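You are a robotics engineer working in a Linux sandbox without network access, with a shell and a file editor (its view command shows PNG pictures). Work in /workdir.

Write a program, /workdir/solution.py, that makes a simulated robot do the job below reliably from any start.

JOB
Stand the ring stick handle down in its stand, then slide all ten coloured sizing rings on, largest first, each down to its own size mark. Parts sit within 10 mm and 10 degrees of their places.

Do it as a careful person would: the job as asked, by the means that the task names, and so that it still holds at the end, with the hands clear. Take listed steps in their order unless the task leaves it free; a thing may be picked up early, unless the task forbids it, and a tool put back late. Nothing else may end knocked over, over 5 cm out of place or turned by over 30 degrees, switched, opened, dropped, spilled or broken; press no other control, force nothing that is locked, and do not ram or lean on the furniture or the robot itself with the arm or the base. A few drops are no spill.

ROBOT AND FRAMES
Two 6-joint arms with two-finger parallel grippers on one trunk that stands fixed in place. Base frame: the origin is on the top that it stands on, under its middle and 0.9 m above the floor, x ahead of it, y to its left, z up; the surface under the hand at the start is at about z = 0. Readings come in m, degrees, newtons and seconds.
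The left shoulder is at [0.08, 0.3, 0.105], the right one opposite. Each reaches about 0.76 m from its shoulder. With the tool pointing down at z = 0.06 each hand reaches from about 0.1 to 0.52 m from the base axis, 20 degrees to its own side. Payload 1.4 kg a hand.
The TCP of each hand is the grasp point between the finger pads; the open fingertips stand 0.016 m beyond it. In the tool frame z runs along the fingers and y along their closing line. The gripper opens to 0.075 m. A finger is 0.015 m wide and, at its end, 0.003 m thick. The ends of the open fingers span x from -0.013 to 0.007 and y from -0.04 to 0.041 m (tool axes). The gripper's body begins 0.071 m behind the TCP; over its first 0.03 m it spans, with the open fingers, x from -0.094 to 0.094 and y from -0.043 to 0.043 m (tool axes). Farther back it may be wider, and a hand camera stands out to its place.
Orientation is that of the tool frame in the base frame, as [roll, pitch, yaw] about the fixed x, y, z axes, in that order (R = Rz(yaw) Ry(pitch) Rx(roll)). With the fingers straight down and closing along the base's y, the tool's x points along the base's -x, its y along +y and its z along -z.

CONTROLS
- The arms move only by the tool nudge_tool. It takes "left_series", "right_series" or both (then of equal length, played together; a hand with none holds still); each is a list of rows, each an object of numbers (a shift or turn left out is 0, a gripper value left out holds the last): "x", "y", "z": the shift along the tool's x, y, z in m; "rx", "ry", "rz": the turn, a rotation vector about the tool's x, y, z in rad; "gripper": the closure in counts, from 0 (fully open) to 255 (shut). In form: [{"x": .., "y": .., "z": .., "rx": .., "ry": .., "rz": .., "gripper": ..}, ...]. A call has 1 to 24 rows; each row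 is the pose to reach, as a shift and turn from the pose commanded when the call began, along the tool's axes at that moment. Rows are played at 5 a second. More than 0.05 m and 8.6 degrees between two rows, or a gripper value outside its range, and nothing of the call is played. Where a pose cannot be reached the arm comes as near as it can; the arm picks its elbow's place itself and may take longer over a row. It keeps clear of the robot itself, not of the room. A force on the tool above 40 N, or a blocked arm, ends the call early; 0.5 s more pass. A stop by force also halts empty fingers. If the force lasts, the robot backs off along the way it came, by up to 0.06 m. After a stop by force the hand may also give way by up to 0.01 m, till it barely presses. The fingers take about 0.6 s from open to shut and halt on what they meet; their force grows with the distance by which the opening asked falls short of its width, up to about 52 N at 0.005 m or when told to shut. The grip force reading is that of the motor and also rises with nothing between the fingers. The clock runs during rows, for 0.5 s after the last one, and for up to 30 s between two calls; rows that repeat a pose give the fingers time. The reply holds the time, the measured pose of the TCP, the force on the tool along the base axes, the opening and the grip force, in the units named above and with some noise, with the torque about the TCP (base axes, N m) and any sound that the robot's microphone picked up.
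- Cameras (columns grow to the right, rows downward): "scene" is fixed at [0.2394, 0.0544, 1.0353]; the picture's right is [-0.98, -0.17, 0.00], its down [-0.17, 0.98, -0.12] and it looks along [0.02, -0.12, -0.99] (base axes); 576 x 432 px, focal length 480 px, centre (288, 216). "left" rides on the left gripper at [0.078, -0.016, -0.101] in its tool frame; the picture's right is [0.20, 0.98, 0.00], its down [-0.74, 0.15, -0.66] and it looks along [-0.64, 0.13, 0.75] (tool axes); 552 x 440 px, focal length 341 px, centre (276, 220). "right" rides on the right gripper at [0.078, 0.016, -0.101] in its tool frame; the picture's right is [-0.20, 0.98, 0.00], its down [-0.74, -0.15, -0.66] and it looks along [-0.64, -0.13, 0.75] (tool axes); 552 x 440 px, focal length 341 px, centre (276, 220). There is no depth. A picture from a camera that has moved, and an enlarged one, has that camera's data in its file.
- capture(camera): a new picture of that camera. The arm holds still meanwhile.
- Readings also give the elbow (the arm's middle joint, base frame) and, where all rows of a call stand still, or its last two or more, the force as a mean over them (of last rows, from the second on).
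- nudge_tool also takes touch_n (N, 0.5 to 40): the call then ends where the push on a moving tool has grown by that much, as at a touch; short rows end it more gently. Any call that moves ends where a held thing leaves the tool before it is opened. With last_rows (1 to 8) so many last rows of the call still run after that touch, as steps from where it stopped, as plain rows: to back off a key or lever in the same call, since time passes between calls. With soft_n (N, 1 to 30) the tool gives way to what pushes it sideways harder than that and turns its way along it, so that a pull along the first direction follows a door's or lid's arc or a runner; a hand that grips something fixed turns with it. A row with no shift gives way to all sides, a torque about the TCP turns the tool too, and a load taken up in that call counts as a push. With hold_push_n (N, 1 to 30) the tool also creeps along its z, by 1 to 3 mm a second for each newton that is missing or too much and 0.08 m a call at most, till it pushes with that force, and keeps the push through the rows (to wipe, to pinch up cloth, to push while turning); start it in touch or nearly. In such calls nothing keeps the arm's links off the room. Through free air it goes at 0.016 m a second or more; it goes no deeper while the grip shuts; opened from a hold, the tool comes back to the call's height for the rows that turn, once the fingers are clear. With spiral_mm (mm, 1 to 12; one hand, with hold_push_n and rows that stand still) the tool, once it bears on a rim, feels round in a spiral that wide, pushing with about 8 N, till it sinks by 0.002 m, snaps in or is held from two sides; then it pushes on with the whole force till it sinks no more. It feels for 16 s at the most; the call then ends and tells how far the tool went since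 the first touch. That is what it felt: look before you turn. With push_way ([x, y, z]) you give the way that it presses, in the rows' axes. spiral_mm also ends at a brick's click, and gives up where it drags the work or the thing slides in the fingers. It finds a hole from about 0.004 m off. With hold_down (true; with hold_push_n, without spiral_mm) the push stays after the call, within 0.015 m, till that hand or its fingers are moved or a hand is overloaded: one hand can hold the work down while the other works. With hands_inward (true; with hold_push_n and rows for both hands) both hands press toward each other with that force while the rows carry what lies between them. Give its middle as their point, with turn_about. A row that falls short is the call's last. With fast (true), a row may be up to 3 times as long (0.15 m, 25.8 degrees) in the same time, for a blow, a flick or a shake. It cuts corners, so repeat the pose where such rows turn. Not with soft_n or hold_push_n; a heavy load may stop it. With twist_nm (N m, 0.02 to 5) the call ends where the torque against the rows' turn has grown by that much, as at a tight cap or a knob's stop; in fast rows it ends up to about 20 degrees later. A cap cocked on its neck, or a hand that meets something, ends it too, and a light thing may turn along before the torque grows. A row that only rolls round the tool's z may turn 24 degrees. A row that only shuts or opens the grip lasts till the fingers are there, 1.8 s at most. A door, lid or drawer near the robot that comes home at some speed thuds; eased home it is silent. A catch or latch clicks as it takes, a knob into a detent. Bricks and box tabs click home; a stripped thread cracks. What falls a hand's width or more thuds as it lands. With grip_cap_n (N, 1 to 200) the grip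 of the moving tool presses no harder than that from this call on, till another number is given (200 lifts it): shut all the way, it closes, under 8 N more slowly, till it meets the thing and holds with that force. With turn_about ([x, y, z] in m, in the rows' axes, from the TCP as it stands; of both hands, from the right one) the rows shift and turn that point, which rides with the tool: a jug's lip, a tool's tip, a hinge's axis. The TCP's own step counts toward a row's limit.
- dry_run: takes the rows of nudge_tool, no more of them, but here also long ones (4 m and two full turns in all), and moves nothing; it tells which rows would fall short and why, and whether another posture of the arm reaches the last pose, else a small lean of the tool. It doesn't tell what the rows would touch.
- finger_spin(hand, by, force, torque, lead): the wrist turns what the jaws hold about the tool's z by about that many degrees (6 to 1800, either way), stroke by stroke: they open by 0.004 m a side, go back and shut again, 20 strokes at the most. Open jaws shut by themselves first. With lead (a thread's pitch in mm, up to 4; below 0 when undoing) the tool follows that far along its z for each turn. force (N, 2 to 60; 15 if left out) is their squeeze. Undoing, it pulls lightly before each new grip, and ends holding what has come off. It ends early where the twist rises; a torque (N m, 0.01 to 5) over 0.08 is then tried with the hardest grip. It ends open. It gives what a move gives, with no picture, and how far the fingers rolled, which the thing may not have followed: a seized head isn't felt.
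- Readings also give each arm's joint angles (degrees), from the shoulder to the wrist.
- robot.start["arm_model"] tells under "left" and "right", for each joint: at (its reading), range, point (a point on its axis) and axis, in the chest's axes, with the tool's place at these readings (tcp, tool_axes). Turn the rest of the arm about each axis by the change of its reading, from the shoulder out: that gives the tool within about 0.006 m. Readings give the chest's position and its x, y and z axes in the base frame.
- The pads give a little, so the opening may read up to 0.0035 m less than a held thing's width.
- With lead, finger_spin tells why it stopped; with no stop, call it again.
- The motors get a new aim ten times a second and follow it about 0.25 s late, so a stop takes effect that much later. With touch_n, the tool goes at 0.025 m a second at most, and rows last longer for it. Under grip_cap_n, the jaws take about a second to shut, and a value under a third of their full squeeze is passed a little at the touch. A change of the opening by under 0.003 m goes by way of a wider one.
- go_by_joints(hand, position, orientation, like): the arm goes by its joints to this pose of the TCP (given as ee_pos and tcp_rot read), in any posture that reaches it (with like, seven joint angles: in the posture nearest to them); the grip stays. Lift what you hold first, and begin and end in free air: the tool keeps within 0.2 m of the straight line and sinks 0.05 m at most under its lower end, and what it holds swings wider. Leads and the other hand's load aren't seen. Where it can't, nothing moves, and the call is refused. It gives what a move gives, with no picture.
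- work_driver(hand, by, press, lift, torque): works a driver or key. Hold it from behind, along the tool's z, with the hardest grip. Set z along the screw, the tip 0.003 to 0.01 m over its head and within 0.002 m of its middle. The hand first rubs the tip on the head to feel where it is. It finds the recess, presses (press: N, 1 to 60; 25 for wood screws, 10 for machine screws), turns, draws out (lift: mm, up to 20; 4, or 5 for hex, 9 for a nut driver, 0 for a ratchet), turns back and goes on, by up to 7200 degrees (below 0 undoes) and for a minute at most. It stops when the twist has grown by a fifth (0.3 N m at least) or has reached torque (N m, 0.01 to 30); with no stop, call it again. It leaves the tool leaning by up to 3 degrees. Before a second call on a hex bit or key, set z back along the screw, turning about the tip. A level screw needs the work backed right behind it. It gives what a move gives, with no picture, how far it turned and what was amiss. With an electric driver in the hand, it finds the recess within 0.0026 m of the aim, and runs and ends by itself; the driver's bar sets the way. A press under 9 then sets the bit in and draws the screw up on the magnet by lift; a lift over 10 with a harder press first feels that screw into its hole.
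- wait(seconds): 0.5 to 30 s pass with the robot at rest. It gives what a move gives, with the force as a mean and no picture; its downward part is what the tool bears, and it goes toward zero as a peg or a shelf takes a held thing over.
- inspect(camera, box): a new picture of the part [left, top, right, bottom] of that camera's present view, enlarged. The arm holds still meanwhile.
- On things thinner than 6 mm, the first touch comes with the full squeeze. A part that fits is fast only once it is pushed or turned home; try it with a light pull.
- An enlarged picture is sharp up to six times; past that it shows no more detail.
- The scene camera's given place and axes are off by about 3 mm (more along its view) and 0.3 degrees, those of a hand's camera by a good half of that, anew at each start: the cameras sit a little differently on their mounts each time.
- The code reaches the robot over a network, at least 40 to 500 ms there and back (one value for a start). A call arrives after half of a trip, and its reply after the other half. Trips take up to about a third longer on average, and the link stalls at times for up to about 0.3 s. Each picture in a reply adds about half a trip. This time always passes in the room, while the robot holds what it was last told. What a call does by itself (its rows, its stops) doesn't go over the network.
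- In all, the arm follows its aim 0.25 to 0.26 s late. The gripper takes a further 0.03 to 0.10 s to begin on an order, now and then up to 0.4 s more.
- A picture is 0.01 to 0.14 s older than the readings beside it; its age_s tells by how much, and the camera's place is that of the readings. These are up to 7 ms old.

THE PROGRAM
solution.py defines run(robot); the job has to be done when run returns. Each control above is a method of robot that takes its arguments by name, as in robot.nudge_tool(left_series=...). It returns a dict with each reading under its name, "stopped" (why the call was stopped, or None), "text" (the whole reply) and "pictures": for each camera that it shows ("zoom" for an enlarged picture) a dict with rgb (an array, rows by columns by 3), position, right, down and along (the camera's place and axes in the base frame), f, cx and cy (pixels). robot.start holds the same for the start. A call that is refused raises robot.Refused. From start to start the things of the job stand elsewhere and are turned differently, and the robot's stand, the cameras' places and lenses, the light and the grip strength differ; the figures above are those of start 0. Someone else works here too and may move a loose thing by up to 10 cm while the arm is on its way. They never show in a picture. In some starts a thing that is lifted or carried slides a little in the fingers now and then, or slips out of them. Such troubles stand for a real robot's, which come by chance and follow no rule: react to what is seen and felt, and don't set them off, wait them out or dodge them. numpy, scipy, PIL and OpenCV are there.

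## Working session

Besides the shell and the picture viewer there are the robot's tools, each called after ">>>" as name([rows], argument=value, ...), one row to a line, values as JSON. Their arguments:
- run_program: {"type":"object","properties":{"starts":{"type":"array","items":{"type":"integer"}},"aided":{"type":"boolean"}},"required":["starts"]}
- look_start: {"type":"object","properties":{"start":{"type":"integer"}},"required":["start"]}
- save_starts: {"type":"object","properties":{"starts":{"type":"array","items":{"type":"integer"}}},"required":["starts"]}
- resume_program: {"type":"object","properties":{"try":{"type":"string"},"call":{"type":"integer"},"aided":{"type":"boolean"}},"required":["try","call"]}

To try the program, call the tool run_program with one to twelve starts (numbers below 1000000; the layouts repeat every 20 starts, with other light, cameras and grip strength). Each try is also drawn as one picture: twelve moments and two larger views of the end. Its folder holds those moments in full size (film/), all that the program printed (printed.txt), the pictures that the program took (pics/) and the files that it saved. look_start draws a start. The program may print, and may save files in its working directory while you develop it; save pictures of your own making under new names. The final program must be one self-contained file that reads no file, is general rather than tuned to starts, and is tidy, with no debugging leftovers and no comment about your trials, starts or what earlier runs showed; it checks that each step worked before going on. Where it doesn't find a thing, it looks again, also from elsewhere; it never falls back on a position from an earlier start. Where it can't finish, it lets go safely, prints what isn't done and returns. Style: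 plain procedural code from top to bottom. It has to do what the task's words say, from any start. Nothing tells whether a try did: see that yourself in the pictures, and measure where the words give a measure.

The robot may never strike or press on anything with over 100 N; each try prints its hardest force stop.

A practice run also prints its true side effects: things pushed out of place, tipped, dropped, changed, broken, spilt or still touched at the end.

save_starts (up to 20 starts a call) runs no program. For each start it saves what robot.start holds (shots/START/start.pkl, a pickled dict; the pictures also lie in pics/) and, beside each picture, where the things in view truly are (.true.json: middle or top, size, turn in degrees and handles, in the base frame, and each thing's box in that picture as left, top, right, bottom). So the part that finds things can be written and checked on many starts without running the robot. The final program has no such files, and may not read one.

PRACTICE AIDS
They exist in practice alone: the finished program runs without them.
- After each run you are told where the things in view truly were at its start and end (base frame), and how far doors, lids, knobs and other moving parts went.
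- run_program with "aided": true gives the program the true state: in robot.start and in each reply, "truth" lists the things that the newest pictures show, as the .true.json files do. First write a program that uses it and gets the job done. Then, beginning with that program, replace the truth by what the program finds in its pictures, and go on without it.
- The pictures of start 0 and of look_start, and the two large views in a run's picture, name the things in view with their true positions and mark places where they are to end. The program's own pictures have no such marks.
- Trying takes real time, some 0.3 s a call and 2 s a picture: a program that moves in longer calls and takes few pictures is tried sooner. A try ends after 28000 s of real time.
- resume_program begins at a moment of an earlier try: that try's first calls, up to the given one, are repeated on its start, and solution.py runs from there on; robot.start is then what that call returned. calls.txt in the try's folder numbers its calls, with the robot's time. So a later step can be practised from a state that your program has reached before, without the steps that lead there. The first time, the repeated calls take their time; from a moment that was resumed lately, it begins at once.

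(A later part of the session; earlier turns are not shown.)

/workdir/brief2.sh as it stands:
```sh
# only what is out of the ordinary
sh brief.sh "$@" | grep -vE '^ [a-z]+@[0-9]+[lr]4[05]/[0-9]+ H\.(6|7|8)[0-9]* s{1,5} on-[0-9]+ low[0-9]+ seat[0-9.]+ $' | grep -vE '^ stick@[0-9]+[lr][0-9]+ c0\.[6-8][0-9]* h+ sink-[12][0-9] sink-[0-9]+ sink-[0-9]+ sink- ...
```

>>> run_program(starts=[158,178,157,177,141,142,143,144,149,152,147,148], aided=true)

```text
start 158: the program ran to its end; ended at 2070 s after 966 calls; force stops 0; side effects: none; picture: runs/047_start158/film.png
truly, at the start (base frame, m): ring stick stand middle [0.284, -0.091, 0.03], turned -154.0 degrees; ring stick middle [0.437, 0.014, 0.01], turned 90.0 degrees; black sizing ring middle [0.261, 0.333, 0.004], turned 177.0 degrees; blue sizing ring middle [0.37, 0.312, 0.004], turned -54.0 degrees; purple sizing ring middle [0.522, 0.143, 0.004], turned -146.0 degrees; green sizing ring middle [0.321, 0.243, 0.004], turned -94.0 degrees; teal sizing ring middle [0.257, 0.122, 0.004], turned -26.0 degrees; white sizing ring middle [0.453, -0.106, 0.004], turned 113.0 degrees; orange sizing ring middle [0.425, -0.189, 0.004], turned -99.0 degrees; yellow sizing ring middle [0.188, 0.032, 0.004], turned -141.0 degrees; red sizing ring middle [0.232, -0.283, 0.004], turned 44.0 degrees; pink sizing ring middle [0.291, -0.205, 0.004], turned 50.0 degrees; wire nippers handle middle [0.505, 0.326, 0.007], turned to 20.0 degrees (shut 20.0, open 0.0); stone bead middle [0.457, 0.178, 0.003], turned -94.0 degrees; brass wire spool middle [0.452, 0.42, 0.011], turned -90.0 degrees; wire nippers middle [0.525, 0.295, 0.007], turned -142.0 degrees
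truly, at the end (base frame, m): ring stick stand middle [0.282, -0.09, 0.03], turned -153.0 degrees; ring stick middle [0.282, -0.09, 0.157], turned -90.0 degrees; black sizing ring middle [0.282, -0.09, 0.18], turned 142.0 degrees; blue sizing ring middle [0.282, -0.09, 0.124], turned -113.0 degrees; purple sizing ring middle [0.282, -0.09, 0.22], turned -158.0 degrees; green sizing ring middle [0.282, -0.09, 0.153], turned -128.0 degrees; teal sizing ring middle [0.282, -0.09, 0.249], turned -51.0 degrees; white sizing ring middle [0.282, -0.09, 0.206], turned 127.0 degrees; orange sizing ring middle [0.282, -0.09, 0.139], turned -68.0 degrees; yellow sizing ring middle [0.282, -0.09, 0.235], turned 172.0 degrees; red sizing ring middle [0.282, -0.09, 0.194], turned 52.0 degrees; pink sizing ring middle [0.282, -0.09, 0.165], turned 67.0 degrees; steel bench block middle [0.28, 0.55, 0.01], turned -82.0 degrees; rawhide mallet middle [0.213, 0.741, 0.019], turned 86.0 degrees; polishing cloth middle [0.294, -0.706, 0.009], its own corners [[0.23, -0.656, 0.005], [0.227, -0.738, 0.001], [0.375, -0.771, 0.001], [0.338, -0.621, 0.001]], 67% lying open; green ring box lid middle [0.37, 0.69, 0.032], turned to -0.0 degrees (shut 0.0, open 95.0)
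truly, parts that move: wire nippers handle turns from 20 (shut) to 0 (open) degrees: 20 at the start, 20 to 20 on the way, 20 at the end; chain-nose pliers handle turns from 34 (shut) to 0 (open) degrees: 34 at the start, 34 to 34 on the way, 34 at the end; green ring box lid turns from 0 (shut) to 95 (open) degrees: -0 at the start, -0 to -0 on the way, -0 at the end

start 178: the program ran to its end; ended at 1369 s after 688 calls; force stops 0; side effects: none; picture: runs/047_start178/film.png
truly, at the start (base frame, m): ring stick stand middle [0.284, -0.091, 0.03], turned -154.0 degrees; ring stick middle [0.437, 0.014, 0.01], turned 90.0 degrees; black sizing ring middle [0.261, 0.333, 0.004], turned 177.0 degrees; blue sizing ring middle [0.37, 0.312, 0.004], turned -54.0 degrees; purple sizing ring middle [0.522, 0.143, 0.004], turned -146.0 degrees; green sizing ring middle [0.321, 0.243, 0.004], turned -94.0 degrees; teal sizing ring middle [0.257, 0.122, 0.004], turned -26.0 degrees; white sizing ring middle [0.453, -0.106, 0.004], turned 113.0 degrees; orange sizing ring middle [0.425, -0.189, 0.004], turned -99.0 degrees; yellow sizing ring middle [0.188, 0.032, 0.004], turned -141.0 degrees; red sizing ring middle [0.232, -0.283, 0.004], turned 44.0 degrees; pink sizing ring middle [0.291, -0.205, 0.004], turned 50.0 degrees; wire nippers handle middle [0.505, 0.326, 0.007], turned to 20.0 degrees (shut 20.0, open 0.0); stone bead middle [0.457, 0.178, 0.003], turned -94.0 degrees; brass wire spool middle [0.452, 0.42, 0.011], turned -90.0 degrees; wire nippers middle [0.525, 0.295, 0.007], turned -142.0 degrees
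truly, at the end (base frame, m): ring stick stand middle [0.284, -0.091, 0.03], turned -154.0 degrees; ring stick middle [0.284, -0.091, 0.157], turned -106.0 degrees; black sizing ring middle [0.284, -0.091, 0.181], turned 142.0 degrees; blue sizing ring middle [0.284, -0.091, 0.124], turned -113.0 degrees; purple sizing ring middle [0.284, -0.091, 0.222], turned 171.0 degrees; green sizing ring middle [0.284, -0.091, 0.153], turned -128.0 degrees; teal sizing ring middle [0.284, -0.091, 0.249], turned -49.0 degrees; white sizing ring middle [0.284, -0.091, 0.207], turned 112.0 degrees; orange sizing ring middle [0.284, -0.091, 0.139], turned -68.0 degrees; yellow sizing ring middle [0.284, -0.091, 0.234], turned -173.0 degrees; red sizing ring middle [0.284, -0.091, 0.194], turned 67.0 degrees; pink sizing ring middle [0.284, -0.091, 0.165], turned 67.0 degrees; steel bench block middle [0.28, 0.55, 0.01], turned -82.0 degrees; polishing cloth middle [0.294, -0.706, 0.009], its own corners [[0.23, -0.656, 0.005], [0.227, -0.738, 0.001], [0.375, -0.771, 0.001], [0.338, -0.621, 0.001]], 67% lying open; wrapped bead ring middle [0.405, 0.537, 0.004], turned -90.0 degrees; ring size board middle [0.176, 0.215, 0.003], turned -90.0 degrees
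truly, parts that move: wire nippers handle turns from 20 (shut) to 0 (open) degrees: 20 at the start, 20 to 20 on the way, 20 at the end; chain-nose pliers handle turns from 34 (shut) to 0 (open) degrees: 34 at the start, 34 to 34 on the way, 34 at the end

start 157: the program ran to its end; ended at 1185 s after 687 calls; force stops 0; side effects: none; picture: runs/047_start157/film.png
truly, at the start (base frame, m): ring stick stand middle [0.423, 0.156, 0.03], turned 67.0 degrees; ring stick middle [0.487, -0.086, 0.01], turned 90.0 degrees; black sizing ring middle [0.304, 0.217, 0.004], turned 159.0 degrees; blue sizing ring middle [0.309, -0.03, 0.004], turned -113.0 degrees; purple sizing ring middle [0.241, -0.156, 0.01], turned -93.0 degrees; green sizing ring middle [0.333, 0.14, 0.004], turned -111.0 degrees; teal sizing ring middle [0.379, 0.057, 0.004], turned 31.0 degrees; white sizing ring middle [0.201, -0.107, 0.01], turned 28.0 degrees; orange sizing ring middle [0.471, -0.201, 0.004], turned -97.0 degrees; yellow sizing ring middle [0.407, -0.144, 0.004], turned -52.0 degrees; red sizing ring middle [0.222, -0.303, 0.01], turned -142.0 degrees; pink sizing ring middle [0.309, -0.266, 0.004], turned -165.0 degrees; brass wire spool middle [0.502, 0.32, 0.011], turned -90.0 degrees; wrapped bead ring middle [0.455, 0.437, 0.004], turned -90.0 degrees; steel bench block middle [0.33, 0.45, 0.01], turned -82.0 degrees; wire nippers handle middle [0.555, 0.226, 0.007], turned to 20.0 degrees (shut 20.0, open 0.0)
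truly, at the end (base frame, m): ring stick stand middle [0.423, 0.156, 0.03], turned 67.0 degrees; ring stick middle [0.423, 0.156, 0.157], turned -179.0 degrees; black sizing ring middle [0.423, 0.156, 0.182], turned 145.0 degrees; blue sizing ring middle [0.423, 0.156, 0.125], turned -66.0 degrees; purple sizing ring middle [0.423, 0.156, 0.221], turned -36.0 degrees; green sizing ring middle [0.423, 0.156, 0.152], turned -96.0 degrees; teal sizing ring middle [0.423, 0.156, 0.25], turned 47.0 degrees; white sizing ring middle [0.423, 0.156, 0.207], turned 84.0 degrees; orange sizing ring middle [0.423, 0.156, 0.139], turned -66.0 degrees; yellow sizing ring middle [0.423, 0.156, 0.234], turned -21.0 degrees; red sizing ring middle [0.423, 0.156, 0.193], turned -96.0 degrees; pink sizing ring middle [0.423, 0.156, 0.166], turned -126.0 degrees; rawhide mallet middle [0.263, 0.641, 0.019], turned 86.0 degrees; steel bench block middle [0.33, 0.45, 0.01], turned -82.0 degrees; ring size board middle [0.226, -0.215, 0.003], turned -90.0 degrees
truly, parts that move: wire nippers handle turns from 20 (shut) to 0 (open) degrees: 20 at the start, 20 to 20 on the way, 20 at the end; chain-nose pliers handle turns from 34 (shut) to 0 (open) degrees: 34 at the start, 34 to 34 on the way, 34 at the end; green ring box lid turns from 0 (shut) to 95 (open) degrees: -0 at the start, -0 to -0 on the way, -0 at the end

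start 177: the program ran to its end; ended at 1177 s after 665 calls; force stops 0; side effects: none; picture: runs/047_start177/film.png
truly, at the start (base frame, m): ring stick stand middle [0.423, 0.156, 0.03], turned 67.0 degrees; ring stick middle [0.487, -0.086, 0.01], turned 90.0 degrees; black sizing ring middle [0.304, 0.217, 0.004], turned 159.0 degrees; blue sizing ring middle [0.309, -0.03, 0.004], turned -113.0 degrees; purple sizing ring middle [0.241, -0.156, 0.01], turned -93.0 degrees; green sizing ring middle [0.333, 0.14, 0.004], turned -111.0 degrees; teal sizing ring middle [0.379, 0.057, 0.004], turned 31.0 degrees; white sizing ring middle [0.201, -0.107, 0.01], turned 28.0 degrees; orange sizing ring middle [0.471, -0.201, 0.004], turned -97.0 degrees; yellow sizing ring middle [0.407, -0.144, 0.004], turned -52.0 degrees; red sizing ring middle [0.222, -0.303, 0.01], turned -142.0 degrees; pink sizing ring middle [0.309, -0.266, 0.004], turned -165.0 degrees; brass wire spool middle [0.502, 0.32, 0.011], turned -90.0 degrees; wrapped bead ring middle [0.455, 0.437, 0.004], turned -90.0 degrees; steel bench block middle [0.33, 0.45, 0.01], turned -82.0 degrees; wire nippers handle middle [0.555, 0.226, 0.007], turned to 20.0 degrees (shut 20.0, open 0.0)
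truly, at the end (base frame, m): ring stick stand middle [0.423, 0.156, 0.03], turned 67.0 degrees; ring stick middle [0.423, 0.156, 0.157], turned -180.0 degrees; black sizing ring middle [0.423, 0.156, 0.179], turned 158.0 degrees; blue sizing ring middle [0.423, 0.156, 0.124], turned -82.0 degrees; purple sizing ring middle [0.423, 0.156, 0.22], turned -37.0 degrees; green sizing ring middle [0.423, 0.156, 0.151], turned -97.0 degrees; teal sizing ring middle [0.423, 0.156, 0.25], turned 49.0 degrees; white sizing ring middle [0.423, 0.156, 0.207], turned 83.0 degrees; orange sizing ring middle [0.423, 0.156, 0.138], turned -67.0 degrees; yellow sizing ring middle [0.423, 0.156, 0.235], turned -22.0 degrees; red sizing ring middle [0.423, 0.156, 0.194], turned -97.0 degrees; pink sizing ring middle [0.423, 0.156, 0.166], turned -127.0 degrees; steel bench block middle [0.33, 0.45, 0.01], turned -82.0 degrees; green ring box lid middle [0.42, 0.59, 0.032], turned to -0.0 degrees (shut 0.0, open 95.0); ring box middle [0.42, 0.59, 0.012], turned -90.0 degrees; ring size board middle [0.226, -0.216, 0.003], turned -90.0 degrees
truly, parts that move: wire nippers handle turns from 20 (shut) to 0 (open) degrees: 20 at the start, 20 to 20 on the way, 20 at the end; chain-nose pliers handle turns from 34 (shut) to 0 (open) degrees: 34 at the start, 34 to 34 on the way, 34 at the end; green ring box lid turns from 0 (shut) to 95 (open) degrees: -0 at the start, -0 to -0 on the way, -0 at the end

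start 141: the program ran to its end; ended at 1497 s after 728 calls; force stops 0; side effects: none; picture: runs/047_start141/film.png
truly, at the start (base frame, m): ring stick stand middle [0.337, 0.033, 0.03], turned -141.0 degrees; ring stick middle [0.487, -0.136, 0.01], turned 90.0 degrees; black sizing ring middle [0.311, 0.224, 0.004], turned -36.0 degrees; blue sizing ring middle [0.367, 0.146, 0.004], turned -41.0 degrees; purple sizing ring middle [0.526, -0.02, 0.004], turned 155.0 degrees; green sizing ring middle [0.387, -0.083, 0.004], turned 68.0 degrees; white sizing ring middle [0.232, -0.283, 0.01], turned -8.0 degrees; orange sizing ring middle [0.379, -0.187, 0.004], turned 128.0 degrees; red sizing ring middle [0.395, -0.335, 0.004], turned 21.0 degrees; pink sizing ring middle [0.292, -0.096, 0.004], turned 70.0 degrees; brass wire spool middle [0.502, 0.27, 0.011], turned -90.0 degrees; wrapped bead ring middle [0.455, 0.387, 0.004], turned -90.0 degrees; steel bench block middle [0.33, 0.4, 0.01], turned -82.0 degrees; brass wire middle [0.575, -0.28, 0.001]; wire nippers handle middle [0.555, 0.176, 0.007], turned to 20.0 degrees (shut 20.0, open 0.0); ring size board middle [0.21, -0.23, 0.003], turned -85.0 degrees
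truly, at the end (base frame, m): ring stick stand middle [0.416, -0.004, 0.03], turned -145.0 degrees; ring stick middle [0.417, -0.004, 0.157], turned -122.0 degrees; black sizing ring middle [0.417, -0.004, 0.18], turned -69.0 degrees; blue sizing ring middle [0.417, -0.004, 0.126], turned -69.0 degrees; purple sizing ring middle [0.417, -0.004, 0.221], turned -174.0 degrees; green sizing ring middle [0.417, -0.004, 0.151], turned 81.0 degrees; teal sizing ring middle [0.417, -0.004, 0.25], turned 161.0 degrees; white sizing ring middle [0.417, -0.004, 0.207], turned 36.0 degrees; orange sizing ring middle [0.417, -0.004, 0.138], turned 141.0 degrees; yellow sizing ring middle [0.417, -0.004, 0.235], turned -84.0 degrees; red sizing ring middle [0.417, -0.003, 0.192], turned 51.0 degrees; pink sizing ring middle [0.417, -0.004, 0.166], turned 51.0 degrees; rawhide mallet middle [0.263, 0.591, 0.019], turned 86.0 degrees; steel bench block middle [0.33, 0.4, 0.01], turned -82.0 degrees; ring size board middle [0.21, -0.23, 0.003], turned -85.0 degrees; bench brush middle [0.341, -0.712, 0.008], turned 5.0 degrees
truly, parts that move: wire nippers handle turns from 20 (shut) to 0 (open) degrees: 20 at the start, 20 to 20 on the way, 20 at the end; chain-nose pliers handle turns from 34 (shut) to 0 (open) degrees: 34 at the start, 34 to 34 on the way, 34 at the end; green ring box lid turns from 0 (shut) to 95 (open) degrees: -0 at the start, -0 to -0 on the way, -0 at the end

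start 142: the program ran to its end; ended at 1180 s after 680 calls; force stops 0; side effects: none; picture: runs/047_start142/film.png
truly, at the start (base frame, m): ring stick stand middle [0.354, 0.066, 0.03], turned 84.0 degrees; ring stick middle [0.487, -0.336, 0.01], turned 90.0 degrees; black sizing ring middle [0.204, -0.04, 0.01], turned 132.0 degrees; blue sizing ring middle [0.399, -0.109, 0.004], turned 125.0 degrees; purple sizing ring middle [0.321, -0.283, 0.004], turned -50.0 degrees; green sizing ring middle [0.478, -0.233, 0.004], turned -65.0 degrees; teal sizing ring middle [0.425, -0.158, 0.004], turned 74.0 degrees; white sizing ring middle [0.423, -0.668, 0.004], turned 141.0 degrees; orange sizing ring middle [0.509, -0.435, 0.004], turned 31.0 degrees; yellow sizing ring middle [0.251, -0.229, 0.009], turned 36.0 degrees; red sizing ring middle [0.417, -0.51, 0.004], turned -41.0 degrees; pink sizing ring middle [0.416, -0.282, 0.004], turned 121.0 degrees; green ring box lid middle [0.42, 0.34, 0.032], turned to -0.0 degrees (shut 0.0, open 95.0); ring box middle [0.42, 0.34, 0.012], turned -90.0 degrees; steel bench block middle [0.33, 0.2, 0.01], turned -82.0 degrees; wrapped bead ring middle [0.455, 0.187, 0.004], turned -90.0 degrees
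truly, at the end (base frame, m): ring stick stand middle [0.354, 0.066, 0.03], turned 84.0 degrees; ring stick middle [0.354, 0.066, 0.157], turned -106.0 degrees; black sizing ring middle [0.354, 0.067, 0.179], turned 157.0 degrees; blue sizing ring middle [0.354, 0.066, 0.125], turned 127.0 degrees; purple sizing ring middle [0.354, 0.067, 0.22], turned -23.0 degrees; green sizing ring middle [0.354, 0.066, 0.152], turned -24.0 degrees; teal sizing ring middle [0.354, 0.067, 0.25], turned 77.0 degrees; white sizing ring middle [0.354, 0.066, 0.207], turned -113.0 degrees; orange sizing ring middle [0.354, 0.067, 0.138], turned 97.0 degrees; yellow sizing ring middle [0.354, 0.066, 0.235], turned 96.0 degrees; red sizing ring middle [0.354, 0.066, 0.193], turned 37.0 degrees; pink sizing ring middle [0.354, 0.066, 0.165], turned 171.0 degrees; ring size board middle [0.226, -0.465, 0.003], turned -90.0 degrees; rawhide mallet middle [0.263, 0.391, 0.019], turned 86.0 degrees
truly, parts that move: green ring box lid turns from 0 (shut) to 95 (open) degrees: -0 at the start, -0 to -0 on the way, -0 at the end; wire nippers handle turns from 20 (shut) to 0 (open) degrees: 20 at the start, 20 to 20 on the way, 20 at the end; chain-nose pliers handle turns from 34 (shut) to 0 (open) degrees: 34 at the start, 34 to 34 on the way, 34 at the end

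start 143: the program ran to its end; ended at 1059 s after 659 calls; force stops 0; side effects: none; picture: runs/047_start143/film.png
truly, at the start (base frame, m): ring stick stand middle [0.296, 0.023, 0.03], turned -167.0 degrees; ring stick middle [0.437, -0.136, 0.01], turned 90.0 degrees; black sizing ring middle [0.424, -0.024, 0.004], turned -4.0 degrees; blue sizing ring middle [0.269, 0.206, 0.004], turned 33.0 degrees; purple sizing ring middle [0.407, 0.054, 0.004], turned -176.0 degrees; green sizing ring middle [0.281, 0.126, 0.004], turned -23.0 degrees; teal sizing ring middle [0.152, 0.066, 0.01], turned -114.0 degrees; white sizing ring middle [0.254, -0.082, 0.004], turned -146.0 degrees; orange sizing ring middle [0.497, -0.022, 0.004], turned -93.0 degrees; yellow sizing ring middle [0.209, -0.062, 0.01], turned 34.0 degrees; red sizing ring middle [0.35, -0.296, 0.004], turned -165.0 degrees; pink sizing ring middle [0.215, -0.387, 0.01], turned -104.0 degrees; brass wire spool middle [0.452, 0.27, 0.011], turned -90.0 degrees; wrapped bead ring middle [0.405, 0.387, 0.004], turned -90.0 degrees; wire tail middle [0.431, 0.378, 0.0], turned -90.0 degrees; brass wire middle [0.525, -0.28, 0.001]
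truly, at the end (base frame, m): ring stick stand middle [0.296, 0.023, 0.03], turned -167.0 degrees; ring stick middle [0.297, 0.022, 0.157], turned -94.0 degrees; black sizing ring middle [0.297, 0.022, 0.18], turned 4.0 degrees; blue sizing ring middle [0.296, 0.023, 0.125], turned 4.0 degrees; purple sizing ring middle [0.297, 0.023, 0.221], turned -176.0 degrees; green sizing ring middle [0.296, 0.022, 0.153], turned -26.0 degrees; teal sizing ring middle [0.297, 0.023, 0.25], turned -135.0 degrees; white sizing ring middle [0.296, 0.023, 0.207], turned -146.0 degrees; orange sizing ring middle [0.296, 0.022, 0.138], turned -86.0 degrees; yellow sizing ring middle [0.297, 0.023, 0.236], turned 53.0 degrees; red sizing ring middle [0.297, 0.022, 0.194], turned -116.0 degrees; pink sizing ring middle [0.296, 0.023, 0.166], turned 4.0 degrees; rawhide mallet middle [0.213, 0.591, 0.019], turned 86.0 degrees; ring size board middle [0.215, -0.334, 0.003], turned -107.0 degrees; steel bench block middle [0.28, 0.4, 0.01], turned -82.0 degrees; green ring box lid middle [0.37, 0.54, 0.032], turned to -0.0 degrees (shut 0.0, open 95.0)
truly, parts that move: chain-nose pliers handle turns from 34 (shut) to 0 (open) degrees: 34 at the start, 34 to 34 on the way, 34 at the end; green ring box lid turns from 0 (shut) to 95 (open) degrees: -0 at the start, -0 to -0 on the way, -0 at the end; wire nippers handle turns from 20 (shut) to 0 (open) degrees: 20 at the start, 20 to 20 on the way, 20 at the end

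start 144: the program ran to its end; ended at 1420 s after 754 calls; force stops 0; side effects: none; picture: runs/047_start144/film.png
truly, at the start (base frame, m): ring stick stand middle [0.341, 0.127, 0.03], turned -100.0 degrees; ring stick middle [0.487, -0.086, 0.01], turned 90.0 degrees; black sizing ring middle [0.228, 0.243, 0.008], turned -68.0 degrees; blue sizing ring middle [0.325, -0.172, 0.004], turned -118.0 degrees; purple sizing ring middle [0.513, -0.041, 0.004], turned 76.0 degrees; green sizing ring middle [0.455, 0.194, 0.004], turned -167.0 degrees; teal sizing ring middle [0.218, -0.331, 0.01], turned -171.0 degrees; white sizing ring middle [0.205, -0.171, 0.01], turned 19.0 degrees; orange sizing ring middle [0.454, -0.303, 0.004], turned 86.0 degrees; yellow sizing ring middle [0.348, -0.273, 0.004], turned 6.0 degrees; red sizing ring middle [0.308, -0.01, 0.004], turned 85.0 degrees; pink sizing ring middle [0.267, -0.068, 0.004], turned 113.0 degrees; brass wire spool middle [0.502, 0.32, 0.011], turned -90.0 degrees; wrapped bead ring middle [0.455, 0.437, 0.004], turned -90.0 degrees; wire nippers handle middle [0.555, 0.226, 0.007], turned to 20.0 degrees (shut 20.0, open 0.0); steel bench block middle [0.33, 0.45, 0.01], turned -82.0 degrees
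truly, at the end (base frame, m): ring stick stand middle [0.341, 0.127, 0.03], turned -100.0 degrees; ring stick middle [0.341, 0.127, 0.157], turned 24.0 degrees; black sizing ring middle [0.341, 0.127, 0.18], turned -119.0 degrees; blue sizing ring middle [0.341, 0.127, 0.124], turned -89.0 degrees; purple sizing ring middle [0.341, 0.127, 0.22], turned 16.0 degrees; green sizing ring middle [0.341, 0.127, 0.153], turned -179.0 degrees; teal sizing ring middle [0.341, 0.127, 0.248], turned -118.0 degrees; white sizing ring middle [0.341, 0.127, 0.206], turned 61.0 degrees; orange sizing ring middle [0.341, 0.127, 0.139], turned 136.0 degrees; yellow sizing ring middle [0.341, 0.127, 0.236], turned 37.0 degrees; red sizing ring middle [0.341, 0.127, 0.193], turned 106.0 degrees; pink sizing ring middle [0.341, 0.127, 0.166], turned 136.0 degrees; steel bench block middle [0.33, 0.45, 0.01], turned -82.0 degrees; ring size board middle [0.206, -0.248, 0.003], turned -98.0 degrees; bench brush middle [0.341, -0.662, 0.008], turned 5.0 degrees
truly, parts that move: wire nippers handle turns from 20 (shut) to 0 (open) degrees: 20 at the start, 20 to 20 on the way, 20 at the end; chain-nose pliers handle turns from 34 (shut) to 0 (open) degrees: 34 at the start, 34 to 34 on the way, 34 at the end; green ring box lid turns from 0 (shut) to 95 (open) degrees: -0 at the start, -0 to -0 on the way, -0 at the end

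start 149: the program ran to its end; ended at 1129 s after 692 calls; force stops 0; side effects: none; picture: runs/047_start149/film.png
truly, at the start (base frame, m): ring stick stand middle [0.364, -0.022, 0.03], turned -175.0 degrees; ring stick middle [0.487, -0.236, 0.01], turned 90.0 degrees; black sizing ring middle [0.324, -0.17, 0.004], turned 149.0 degrees; blue sizing ring middle [0.337, 0.082, 0.004], turned -29.0 degrees; purple sizing ring middle [0.219, -0.197, 0.004], turned 2.0 degrees; green sizing ring middle [0.44, -0.383, 0.004], turned -155.0 degrees; white sizing ring middle [0.446, -0.02, 0.004], turned -46.0 degrees; orange sizing ring middle [0.348, -0.312, 0.004], turned -80.0 degrees; yellow sizing ring middle [0.405, -0.187, 0.004], turned -23.0 degrees; red sizing ring middle [0.263, -0.202, 0.004], turned -53.0 degrees; pink sizing ring middle [0.38, -0.487, 0.004], turned -153.0 degrees; wrapped bead ring middle [0.455, 0.287, 0.004], turned -90.0 degrees; steel bench block middle [0.33, 0.3, 0.01], turned -82.0 degrees; wire tail middle [0.481, 0.278, 0.0], turned -90.0 degrees; green ring box lid middle [0.42, 0.44, 0.032], turned to -0.0 degrees (shut 0.0, open 95.0); ring box middle [0.42, 0.44, 0.012], turned -90.0 degrees
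truly, at the end (base frame, m): ring stick stand middle [0.364, -0.022, 0.03], turned -175.0 degrees; ring stick middle [0.365, -0.022, 0.157], turned -116.0 degrees; black sizing ring middle [0.365, -0.022, 0.179], turned 176.0 degrees; blue sizing ring middle [0.365, -0.022, 0.125], turned -34.0 degrees; purple sizing ring middle [0.365, -0.023, 0.221], turned 26.0 degrees; green sizing ring middle [0.365, -0.023, 0.152], turned -94.0 degrees; teal sizing ring middle [0.365, -0.022, 0.25], turned -103.0 degrees; white sizing ring middle [0.365, -0.023, 0.206], turned 26.0 degrees; orange sizing ring middle [0.365, -0.023, 0.138], turned -34.0 degrees; yellow sizing ring middle [0.365, -0.022, 0.234], turned -3.0 degrees; red sizing ring middle [0.365, -0.022, 0.193], turned -34.0 degrees; pink sizing ring middle [0.365, -0.023, 0.164], turned -79.0 degrees; rawhide mallet middle [0.263, 0.491, 0.019], turned 86.0 degrees; ring size board middle [0.226, -0.365, 0.003], turned -90.0 degrees; steel bench block middle [0.33, 0.3, 0.01], turned -82.0 degrees
truly, parts that move: green ring box lid turns from 0 (shut) to 95 (open) degrees: -0 at the start, -0 to -0 on the way, -0 at the end; chain-nose pliers handle turns from 34 (shut) to 0 (open) degrees: 34 at the start, 34 to 34 on the way, 34 at the end; wire nippers handle turns from 20 (shut) to 0 (open) degrees: 20 at the start, 20 to 20 on the way, 20 at the end

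start 152: the program ran to its end; ended at 1242 s after 641 calls; force stops 0; side effects: none; picture: runs/047_start152/film.png
truly, at the start (base frame, m): ring stick stand middle [0.346, -0.037, 0.03], turned -4.0 degrees; ring stick middle [0.487, -0.136, 0.01], turned 90.0 degrees; black sizing ring middle [0.248, -0.083, 0.01], turned 38.0 degrees; blue sizing ring middle [0.341, 0.2, 0.004], turned -40.0 degrees; purple sizing ring middle [0.348, 0.128, 0.004], turned 77.0 degrees; green sizing ring middle [0.352, -0.224, 0.004], turned -141.0 degrees; teal sizing ring middle [0.354, 0.083, 0.004], turned -78.0 degrees; white sizing ring middle [0.415, -0.423, 0.004], turned 114.0 degrees; orange sizing ring middle [0.439, -0.305, 0.004], turned -30.0 degrees; yellow sizing ring middle [0.313, -0.142, 0.004], turned -150.0 degrees; red sizing ring middle [0.226, -0.234, 0.01], turned -20.0 degrees; pink sizing ring middle [0.388, -0.335, 0.004], turned 53.0 degrees; brass wire spool middle [0.502, 0.27, 0.011], turned -90.0 degrees; wrapped bead ring middle [0.455, 0.387, 0.004], turned -90.0 degrees; steel bench block middle [0.33, 0.4, 0.01], turned -82.0 degrees; brass wire middle [0.575, -0.28, 0.001]
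truly, at the end (base frame, m): ring stick stand middle [0.346, -0.037, 0.03], turned -4.0 degrees; ring stick middle [0.346, -0.037, 0.157], turned -113.0 degrees; black sizing ring middle [0.346, -0.037, 0.179], turned 29.0 degrees; blue sizing ring middle [0.346, -0.037, 0.123], turned -61.0 degrees; purple sizing ring middle [0.346, -0.037, 0.221], turned 59.0 degrees; green sizing ring middle [0.346, -0.037, 0.151], turned -121.0 degrees; teal sizing ring middle [0.346, -0.037, 0.25], turned -64.0 degrees; white sizing ring middle [0.346, -0.037, 0.206], turned 179.0 degrees; orange sizing ring middle [0.346, -0.037, 0.137], turned 14.0 degrees; yellow sizing ring middle [0.346, -0.037, 0.234], turned -136.0 degrees; red sizing ring middle [0.346, -0.037, 0.193], turned -1.0 degrees; pink sizing ring middle [0.346, -0.037, 0.166], turned 104.0 degrees; rawhide mallet middle [0.263, 0.591, 0.019], turned 86.0 degrees; ring size board middle [0.211, -0.273, 0.003], turned -81.0 degrees; steel bench block middle [0.33, 0.4, 0.01], turned -82.0 degrees; bench brush middle [0.341, -0.712, 0.008], turned 5.0 degrees
truly, parts that move: green ring box lid turns from 0 (shut) to 95 (open) degrees: -0 at the start, -0 to -0 on the way, -0 at the end; wire nippers handle turns from 20 (shut) to 0 (open) degrees: 20 at the start, 20 to 20 on the way, 20 at the end; chain-nose pliers handle turns from 34 (shut) to 0 (open) degrees: 34 at the start, 34 to 34 on the way, 34 at the end

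start 147: the program ran to its end; ended at 1116 s after 657 calls; force stops 0; side effects: none; picture: runs/047_start147/film.png
truly, at the start (base frame, m): ring stick stand middle [0.347, 0.084, 0.03], turned -137.0 degrees; ring stick middle [0.437, -0.086, 0.01], turned 90.0 degrees; black sizing ring middle [0.152, 0.222, 0.01], turned 81.0 degrees; blue sizing ring middle [0.356, 0.2, 0.004], turned -87.0 degrees; purple sizing ring middle [0.379, -0.011, 0.004], turned 15.0 degrees; green sizing ring middle [0.335, 0.31, 0.004], turned -21.0 degrees; teal sizing ring middle [0.318, -0.031, 0.004], turned 157.0 degrees; white sizing ring middle [0.294, 0.176, 0.004], turned -171.0 degrees; orange sizing ring middle [0.268, -0.14, 0.004], turned 118.0 degrees; yellow sizing ring middle [0.349, -0.194, 0.004], turned -83.0 degrees; red sizing ring middle [0.36, -0.284, 0.004], turned -45.0 degrees; pink sizing ring middle [0.248, -0.357, 0.004], turned -118.0 degrees; brass wire spool middle [0.452, 0.32, 0.011], turned -90.0 degrees; wire nippers handle middle [0.505, 0.226, 0.007], turned to 20.0 degrees (shut 20.0, open 0.0); wrapped bead ring middle [0.405, 0.437, 0.004], turned -90.0 degrees; wire tail middle [0.431, 0.428, 0.0], turned -90.0 degrees
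truly, at the end (base frame, m): ring stick stand middle [0.347, 0.084, 0.03], turned -137.0 degrees; ring stick middle [0.347, 0.085, 0.157], turned 170.0 degrees; black sizing ring middle [0.347, 0.085, 0.179], turned 12.0 degrees; blue sizing ring middle [0.347, 0.085, 0.124], turned -108.0 degrees; purple sizing ring middle [0.347, 0.085, 0.22], turned -18.0 degrees; green sizing ring middle [0.347, 0.085, 0.152], turned -48.0 degrees; teal sizing ring middle [0.347, 0.085, 0.248], turned 176.0 degrees; white sizing ring middle [0.347, 0.085, 0.207], turned -168.0 degrees; orange sizing ring middle [0.347, 0.085, 0.138], turned 147.0 degrees; yellow sizing ring middle [0.347, 0.085, 0.235], turned -63.0 degrees; red sizing ring middle [0.347, 0.085, 0.193], turned -18.0 degrees; pink sizing ring middle [0.347, 0.085, 0.166], turned -18.0 degrees; steel bench block middle [0.28, 0.45, 0.01], turned -82.0 degrees; ring size board middle [0.176, -0.215, 0.003], turned -90.0 degrees; polishing cloth middle [0.294, -0.806, 0.009], its own corners [[0.23, -0.756, 0.005], [0.227, -0.838, 0.001], [0.375, -0.871, 0.001], [0.338, -0.721, 0.001]], 67% lying open
truly, parts that move: wire nippers handle turns from 20 (shut) to 0 (open) degrees: 20 at the start, 20 to 20 on the way, 20 at the end; chain-nose pliers handle turns from 34 (shut) to 0 (open) degrees: 34 at the start, 34 to 34 on the way, 34 at the end; green ring box lid turns from 0 (shut) to 95 (open) degrees: -0 at the start, -0 to -0 on the way, -0 at the end

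start 148: the program ran to its end; ended at 1207 s after 712 calls; force stops 0; side effects: none; picture: runs/047_start148/film.png
truly, at the start (base frame, m): ring stick stand middle [0.309, 0.027, 0.03], turned 129.0 degrees; ring stick middle [0.437, -0.086, 0.01], turned 90.0 degrees; black sizing ring middle [0.289, 0.127, 0.004], turned 15.0 degrees; blue sizing ring middle [0.201, -0.146, 0.01], turned -67.0 degrees; purple sizing ring middle [0.407, 0.071, 0.004], turned -107.0 degrees; green sizing ring middle [0.409, 0.013, 0.004], turned -109.0 degrees; white sizing ring middle [0.19, -0.059, 0.004], turned 123.0 degrees; orange sizing ring middle [0.307, -0.197, 0.004], turned -148.0 degrees; yellow sizing ring middle [0.268, -0.312, 0.004], turned 47.0 degrees; red sizing ring middle [0.373, -0.135, 0.004], turned 22.0 degrees; pink sizing ring middle [0.359, -0.198, 0.004], turned -112.0 degrees; brass wire spool middle [0.452, 0.32, 0.011], turned -90.0 degrees; wire nippers handle middle [0.505, 0.226, 0.007], turned to 20.0 degrees (shut 20.0, open 0.0); wrapped bead ring middle [0.405, 0.437, 0.004], turned -90.0 degrees; wire tail middle [0.431, 0.428, 0.0], turned -90.0 degrees; brass wire middle [0.525, -0.23, 0.001]
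truly, at the end (base frame, m): ring stick stand middle [0.309, 0.027, 0.03], turned 129.0 degrees; ring stick middle [0.309, 0.027, 0.157], turned 17.0 degrees; black sizing ring middle [0.309, 0.027, 0.179], turned -5.0 degrees; blue sizing ring middle [0.309, 0.027, 0.126], turned -35.0 degrees; purple sizing ring middle [0.309, 0.027, 0.221], turned -110.0 degrees; green sizing ring middle [0.309, 0.027, 0.152], turned -110.0 degrees; teal sizing ring middle [0.309, 0.027, 0.248], turned -125.0 degrees; white sizing ring middle [0.309, 0.027, 0.207], turned 145.0 degrees; orange sizing ring middle [0.309, 0.027, 0.138], turned -125.0 degrees; yellow sizing ring middle [0.309, 0.027, 0.234], turned 70.0 degrees; red sizing ring middle [0.309, 0.027, 0.192], turned 40.0 degrees; pink sizing ring middle [0.309, 0.027, 0.166], turned -110.0 degrees; rawhide mallet middle [0.213, 0.641, 0.019], turned 86.0 degrees; bench brush middle [0.291, -0.662, 0.008], turned 5.0 degrees; ring size board middle [0.176, -0.215, 0.003], turned -90.0 degrees; polishing cloth middle [0.294, -0.806, 0.009], its own corners [[0.23, -0.756, 0.005], [0.227, -0.838, 0.001], [0.375, -0.871, 0.001], [0.338, -0.721, 0.001]], 67% lying open
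truly, parts that move: wire nippers handle turns from 20 (shut) to 0 (open) degrees: 20 at the start, 20 to 20 on the way, 20 at the end; chain-nose pliers handle turns from 34 (shut) to 0 (open) degrees: 34 at the start, 34 to 34 on the way, 34 at the end; green ring box lid turns from 0 (shut) to 95 (open) degrees: -0 at the start, -0 to -0 on the way, -0 at the end
```

```bash
cd /workdir; sh brief2.sh runs/047_* | cut -c1-500; grep -h "^cpu" runs/047*/out.txt | tr '\n' ' '
```

```text
runs/047_start141  
 purple@532r45/22 H.79 
 purple@545r45/27 H.8 
 purple@557r45/33 H.73 
 purple@569r45/36 H.76 
 teal@676r45/17 H.81 sss on-15 low11 seat5.5 <END [5, 3, 3, 4, 4, 3, 4, 5, 5, 7]>
runs/047_start142  
 red@436r45/20 H.75 s on-15 low23 seat-0.1 
 yellow@561l45/20 H.64 <set down [ 0.26  -0.27   0.004] 0.0> 
 teal@630l45/3 H.74 ssss on-11 low16 seat6.2 <END [4, 3, 4, 3, 3, 4, 4, 4, 5, 7]>
runs/047_start143  
 teal@613r45/11 H.73 sss on-12 low13 seat5.7 <END [4, 3, 5, 4, 4, 5, 4, 5, 6, 7]>
runs/047_start144  
 stick@167r32 c0.57 hhhhh sink0 hhhhhh sink0 hhhhhh sink-15 sink-24 sink-35 sink-48 
 black@482l25/113 H.58 <set down [0.29  0.24  0.004] 3.0> 
 teal@706l45/11 H.72 sss on-10 low15 seat4.8 <END [3, 4, 5, 4, 4, 4, 3, 4, 6, 5]>
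runs/047_start147  
 teal@610l45/0 H.78 ss on-10 low14 seat5.2 <END [3, 3, 4, 4, 3, 4, 4, 4, 5, 5]>
runs/047_start148  
 teal@659r45/4 H.76 ssss on-14 low13 seat4.2 <END [5, 3, 4, 4, 3, 3, 4, 5, 4, 5]>
runs/047_start149  
 black@369r45/5 H.74 ssssssss on-1 sss on-8 low22 seat2.8 
 teal@639r45/12 H.72 sss on-10 low14 seat6.3 <END [4, 3, 4, 2, 3, 4, 3, 5, 4, 7]>
runs/047_start152  
 teal@592r45/6 H.81 sss on-11 low12 seat5.6 <END [2, 2, 3, 4, 3, 4, 3, 5, 4, 7]>
runs/047_start157  
 teal@643l45/0 H.81 ssss on-11 low15 seat6.7 <END [4, 4, 4, 4, 6, 4, 4, 5, 4, 7]>
runs/047_start158  
 black@388r45/8 H.68 MISS 
 red@456l45/13 H.78 D ss on-1 sss on-9 low14 seat4.2 
 purple@553l45/13 H.82 ssssssssssssss on3 ssss on2 s <set down [0.5   0.12  0.004] 0.0> 
 purple@670l45/19 H.81 <set down [0.5   0.12  0.004] 0.0> 
 purple@696l45/19 H.78 ss on3 sss on2 s on1 ss on2 ss on3 ss on3 ss on3 sss on3 <set down [0.5   0.12  0.004] 0.0> 
 teal@916r45/0 H.82 sss on-11 low14 seat6.1 <END [3, 4, 5, 3, 4, 5, 3, 4, 5, 6]>
runs/047_start177  
 white@484l45/8 H.59 ss on-14 low19 seat2.9 
 teal@618l45/0 H.81 sss on-10 low13 seat6.0 <END [3, 3, 3, 4, 3, 5, 4, 4, 5, 7]>
runs/047_start178  
 yellow@576r45/3 H.59 sss on-12 low14 seat4.5 
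 teal@625r45/0 H.79 ssss on-11 low13 seat5.9 <END [3, 4, 5, 3, 5, 5, 4, 6, 4, 6]>
cpu 77.824917047 cpu 77.430334827 cpu 75.302332343 cpu 86.377359924 cpu 72.524118293 cpu 79.710792376 cpu 82.434640851 cpu 71.599522265 cpu 76.529511614 cpu 109.004726821 cpu 75.311238521 cpu 75.597618873 
```

```bash
cd /workdir; awk '/== purple/{p=1} /== yellow/{p=0} p' runs/047_start158/out.txt | grep -v "tap\|anchor" | cut -c1-170 | awk 'NR<=50 || NR>=95' | head -130
```

```text
== purple 553 left 45 13 [ 19.  16. 115.  -0.  90.   0.] 47 [ 0. -0. -0.]
   hover 0 0.82 [ 1.   1.1 -2.9] 1.0 paint 0.82
      line_up [0.1]
   touch [-0.6  0.1 -2.4]
   width -0.0007
   held 0.68 [1.5 0.2 0.9] 0.4 paint 0.82
   sight 571 [0.68 0.69 0.84 0.64] [-4.6 -0.7 12.6] true [-4. -1. 12.]/2 tip [ 3.9  1.7 -1.2] discord 1.8
      line_up [5.1 1.2 0.8 0.3]
   held 0.68 [-0.4 -0.1  0.6] 0.5 paint 0.84
   sight 576 [0.68 0.71 0.87 0.67] [ 3.5  0.1 18.8] true [ 4.  0. 18.]/3 tip [ 1.4 -0.5 -2.1] discord 2.7
      line_up [3.1 0.4]
   held 0.68 [-0.3  0.   0.4] 0.1 paint 0.84
   sight 579 [0.68 0.66 0.87 0.67] [-2.1 -3.  18.2] true [-2. -3. 18.]/3 tip [ 3.5  1.8 -0.2] discord 0.9
      line_up [3.3 0.5]
   held 0.69 [-0.2  0.2  0.3] 0.7 paint 0.82
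   sight 582 [0.69 0.73 0.86 0.68] [ 4.1  0.5 17.6] true [ 4.  0. 18.]/3 tip [ 1.  -0.3  0.8] discord -0.1
      line_up [3.9 1.4 0.3]
   held 0.68 [ 0. -0. -0.] 0.2 paint 0.83
   sight 586 [0.68 0.7  0.84 0.61] [-1.9 -2.7 18. ] true [-2. -3. 17.]/3 tip [ 3.4  1.7 -0.9] discord 1.4
      line_up [2.9 0.8]
   held 0.68 [-0.3  0.1  0.4] 0.2 paint 0.82
   sight 593 [0.68 0.77 0.5  0.51] [ 1.6  3.7 11.5] true [ 4.  1. 12.]/1 tip [ 4.  -3.6  0. ] discord 0.9
      line_up [4.7 0.1]
   held 0.7 [-0.8 -0.3  1.1] 1.3 paint 0.85
   sight 596 [0.7  0.66 0.48 0.52] [-2.6 -2.7 13.1] true [ 0. -5. 12.]/1 tip [ 6.2 -1.2 -3. ] discord 3.1
      line_up [3.6 0.4]
   held 0.68 [-0.3 -0.1  0.3] 0.9 paint 0.84
   sight 599 [0.68 0.77 0.49 0.5 ] [ 3.9  1.1 12.1] true [ 6. -2. 12.]/1 tip [ 3.4 -3.8 -0.4] discord 1.1
      line_up [3.9 0.4]
   held 0.69 [-0.2  0.   0.3] 0.2 paint 0.84
   sight 602 [0.69 0.66 0.52 0.54] [-2.2 -2.7 14.6] true [ 0. -5. 14.]/2 tip [ 5.9 -1.  -2.3] discord 3.1
      line_up [3.3 0.7]
   held 0.67 [0.1 0.6 0. ] 1.5 paint 0.82
   sight 605 [0.67 0.71 0.53 0.51] [ 4.8  1.4 16.7] true [ 7. -2. 16.]/2 tip [ 3.3 -3.3 -3. ] discord 3.5
      line_up [4.9 2.2 1.2 0.5]
   held 0.69 [ 0.1 -0.  -0.1] 0.1 paint 0.82
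   sight 614 [0.69 0.65 0.5  0.51] [-2.2 -2.  13.9] true [ 0. -5. 13.]/2 tip [ 5.1 -1.  -2.2] discord 3.7
      line_up [3.  1.1 0.4]
   held 0.68 [-0.3 -0.1  0.5] 0.4 paint 0.84
   sight 618 [0.68 0.65 0.5  0.56] [ 2.4 -3.7 13.2] true [ 3. -4. 13.]/2 tip [ 3.4  0.6 -0.4] discord 1.6
      line_up [3.5 1.7 0.3]
   held 0.68 [ 0.1  0.1 -0.1] 0.5 paint 0.82
   sight 622 [0.68 0.71 0.46 0.52] [-1.2  1.8 13.8] true [ 1. -1. 15.]/2 tip [ 5.1 -1.5  0.1] discord 3.1
      line_up [3.2 0.9 1.  0.6]
   held 0.67 [-0.3 -0.2  0.4] 0.6 paint 0.85
   sight 627 [0.67 0.7  0.47 0.51] [ 1.2 -1.  10.8] true [ 3. -4. 11.]/2 tip [ 4.7 -2.  -0.2] discord 1.4
      line_up [0.9]
   on [ 1.5 -2.9  3.2]
   held 0.69 [-0.3 -0.4  0.3] 1.0 paint 0.84
   sight 632 [0.69 0.69 0.5  0.51] [ 1.7  2.3 16.7] true [ 4.  0. 16.]/1 tip [ 3.4 -3.5 -1.5] discord 2.8
      line_up [0.6]
   on [-0.1 -1.5  2.3]
   held 0.79 [-0.3  0.   0.4] 1.2 paint 0.84
   sight 745 [0.79 0.68 0.51 0.68] [ 0.3 -0.6 10.7] true [ 3. -4. 10.]/4 tip [ 4.4 -4.2 -0.4] discord 2.7
      line_up [0.3]
   on [ 0.1 -0.2  1.5]
   held 0.79 [-0.4  0.   0.6] 1.0 paint 0.84
   sight 750 [0.79 0.66 0.56 0.68] [ 0.4 -0.4 20.7] true [ 3. -3. 21.]/1 tip [ 4.  -4.4 -3.5] discord 1.8
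      line_up [1.7 1.4 0.5]
   held 0.79 [-0.3  0.1  0.5] 0.1 paint 0.84
   sight 754 [0.79 0.64 0.54 0.68] [ 0.9 -1.8 22. ] true [ 3. -5. 22.]/1 tip [ 4.2 -4.  -0.8] discord 1.6
      line_up [0.1]
   on [ 1.6 -4.5  2.2]
   held 0.77 [-0.3  0.1  0.1] 3.0 paint 0.85
   sight 759 [0.77 0.73 0.53 0.68] [ 0.3  0.9 14.3] true [ 3. -2. 15.]/3 tip [ 3.9 -4.5 -0.6] discord 1.3
      line_up [2.4 0.6 0.4]
   held 0.76 [-0.3  0.1  0.5] 0.0 paint 0.84
   sight 763 [0.76 0.71 0.55 0.7 ] [ 0.8 -1.9 17.4] true [ 3. -5. 17.]/2 tip [ 4.1 -4.5 -2. ] discord 2.5
      line_up [0.2]
   on [ 1.4 -3.7  3.5]
   held 0.76 [-0.3  0.1  0.5] 0.0 paint 0.84
   sight 768 [0.76 0.79 0.53 0.71] [-0.6 -0.2 12.9] true [ 2. -3. 13.]/1 tip [ 4.7 -4.  -1.5] discord 2.0
      line_up [1.5 0.3]
   held 0.77 [-0.4  0.1  0.6] 0.1 paint 0.84
   sight 771 [0.77 0.76 0.54 0.7 ] [ 0.2 -1.5 14.6] true [ 3. -4. 14.]/1 tip [ 4.8 -3.7 -1.7] discord 2.4
      line_up [0.5]
   on [ 1.  -3.9  3.8]
   held 0.77 [-0.4  0.1  0.6] 0.1 paint 0.84
   sight 776 [0.77 0.72 0.54 0.68] [-0.8 -0.3 16.9] true [ 2. -3. 16.]/1 tip [ 4.7 -3.5 -1.8] discord 2.5
      line_up [2.1 0.8 0.8 0.6 1.6 0.7 0.7 0.7 0.7 0.8 0.9 1.2]
   held 0.76 [-0.4  0.1  0.7] 0.0 paint 0.84
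   sight 790 [0.76 0.69 0.58 0.65] [ 1.6 -2.6 25.8] true [ 4. -6. 25.]/1 tip [ 4.6 -3.3 -2.1] discord 2.7
      line_up [0.5]
   on [ 1.9 -3.8  3.8]
   held 0.74 [ 0.7  0.2 -1.1] 1.3 paint 0.83
   sight 795 [0.74 0.77 0.56 0.66] [ 1.9  0.6 15.6] true [ 4. -3. 15.]/1 tip [ 3.4 -4.2 -1.9] discord 2.5
      line_up [2.4 1.7 1.2 1.  1.  0.3]
   held 0.74 [ 0.7 -0.2 -1.1] 0.1 paint 0.83
   sight 802 [0.74 0.72 0.58 0.65] [-0.4 -2.9 18. ] true [ 2. -6. 18.]/1 tip [ 4.6 -3.  -1.9] discord 2.5
      line_up [1.9 0.9 0.4]
   held 0.73 [ 0.6 -0.2 -1. ] 0.0 paint 0.83
   sight 806 [0.73 0.74 0.61 0.65] [ 1.  -2.1 17.8] true [ 3. -5. 18.]/0 tip [ 4.5 -3.1 -0.4] discord 1.1
      line_up [0.5]
   on [ 1.7 -4.3  3.1]
   set down [0.5   0.12  0.004] 0.0
tip 0.87 [-0.176  0.055  0.   ]
ring purple 0.75 [-1.153  1.283  0.   ]
== purple 825 left 45 25 [ 14.  20. 108.  15.  58. -39.] 47 [ 0. -0. -0.]
   hover 0 0.81 [ 0.2  1.  -2. ] 1.0 paint 0.73
      line_up [0.3]
   touch [-0.3 -0.4 -1.8]
   width -0.0009
   held 0.72 [1.  0.3 1.5] 0.1 paint 0.79
   sight 842 [0.72 0.72 0.43 0.64] [-0.8 -0.4 12.2] true [-1. -1. 12.]/1 tip [ 1.9 -0.9 -1.3] discord 1.5
   held 0.72 [1.  0.3 1.5] 0.0 paint 0.79
   sight 848 [0.72 0.71 0.51 0.81] [-1.7  0.2 13.1] true [-2.  0. 13.]/2 tip [ 2.2 -0.1 -1.1] discord 2.0
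      line_up [2.5 0.7 0.8 0.3]
   held 0.71 [-0.  0.  0.] 0.1 paint 0.79
   sight 853 [0.71 0.68 0.58 0.81] [ 0.4 -1.1 14. ] true [ 0. -2. 14.]/2 tip [ 2.1  0.1 -1.2] discord 2.1
      line_up [0.2]
   on [ -1.7   2.2 -12. ]
   low [ 0.2 -2.3 22.9] 85.8 0.0196
   seat 1.46 [3.] [  0.   0. -82.]/1 2
tip 0.86 [ 0.101 -0.1    0.   ]
ring yellow 0.87 [ 0.044 -0.043  0.   ]
```

```bash
cd /workdir; awk '/== purple/{p=1} /== yellow/{p=0} p' runs/047_start141/out.txt | grep -v "tap\|anchor" | cut -c1-170 | head -40; grep tint runs/047_start141/out.txt
```

```text
== purple 532 right 45 22 [ 27.  33.  92.  10.  73. -17.] 47 [ 0. -0. -0.]
   hover 0 0.79 [ 0.3 -0.9 -2.6] 0.0 paint 0.1
tip 0.88 [-0.021  0.047  0.   ]
ring purple 0.8 [0.017 0.016 0.   ]
== purple 545 right 45 27 [ 24.  38.  82.  23.  58. -37.] 47 [ 0. -0. -0.]
   hover 0 0.8 [ 0.4 -1.1 -2.4] 0.0 paint 0.1
tip 0.88 [ 0.01  -0.006  0.   ]
ring purple 0.8 [-0.004 -0.005  0.   ]
== purple 557 right 45 33 [ 22.  48.  61.  48.  48. -62.] 47 [ 0. -0. -0.]
   hover 0 0.73 [-0.  -1.9 -1.9] 2.0 paint 0.1
tip 0.87 [-0.007 -0.     0.   ]
ring purple 0.8 [0.006 0.003 0.   ]
== purple 569 right 45 36 [ 21.  58.  42.  67.  46. -76.] 47 [ 0. -0. -0.]
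   hover 0 0.76 [-0.1 -2.1 -1.6] 1.0 paint 0.09
tip 0.88 [0.004 0.002 0.   ]
ring purple 0.8 [-0.003 -0.002  0.   ]
== purple 581 left 40 44 [ 29.  47.  64.  36.  62. -38.] 49 [ 0. -0. -0.]
   hover 0 0.8 [ 1.2 -0.2 -3. ] 1.0 paint 0.74
      line_up [2.8 1.3 0.9]
   touch [-1.   0.6 -3. ]
   width -0.0009
   held 0.69 [1.4 0.2 1.7] 0.6 paint 0.85
   sight 600 [0.69 0.84 0.85 0.68] [-3.5 -2.2 12. ] true [-4. -2. 12.]/9 tip [ 4.6  1.1 -1.3] discord -0.3
      line_up [4.2 0.9 0.5]
   held 0.71 [ 0.1 -0.  -0.2] 0.0 paint 0.85
   sight 604 [0.71 0.83 0.85 0.69] [ 2.2  2.1 11.7] true [ 2.  2. 11.]/9 tip [ 2.3 -1.4 -1.6] discord -1.7
      line_up [3.  1.  0.2]
   held 0.71 [ 0.2 -0.1 -0.3] 0.1 paint 0.86
   sight 608 [0.71 0.83 0.84 0.69] [-0.1 -0.4 11.6] true [ 0.  0. 11.]/9 tip [ 2.2 -1.2 -1.6] discord -1.6
      line_up [0.5]
   on [ -2.2   1.7 -11.3]
   low [ 2.4 -1.3 24.1] 85.8 0.0193
   seat 1.34 [5.2] [  0.   0. -81.]/1 2
tip 0.87 [ 0.118 -0.055  0.   ]
ring yellow 0.8 [0.049 0.185 0.   ]
tint [1.    0.983 1.002]
```

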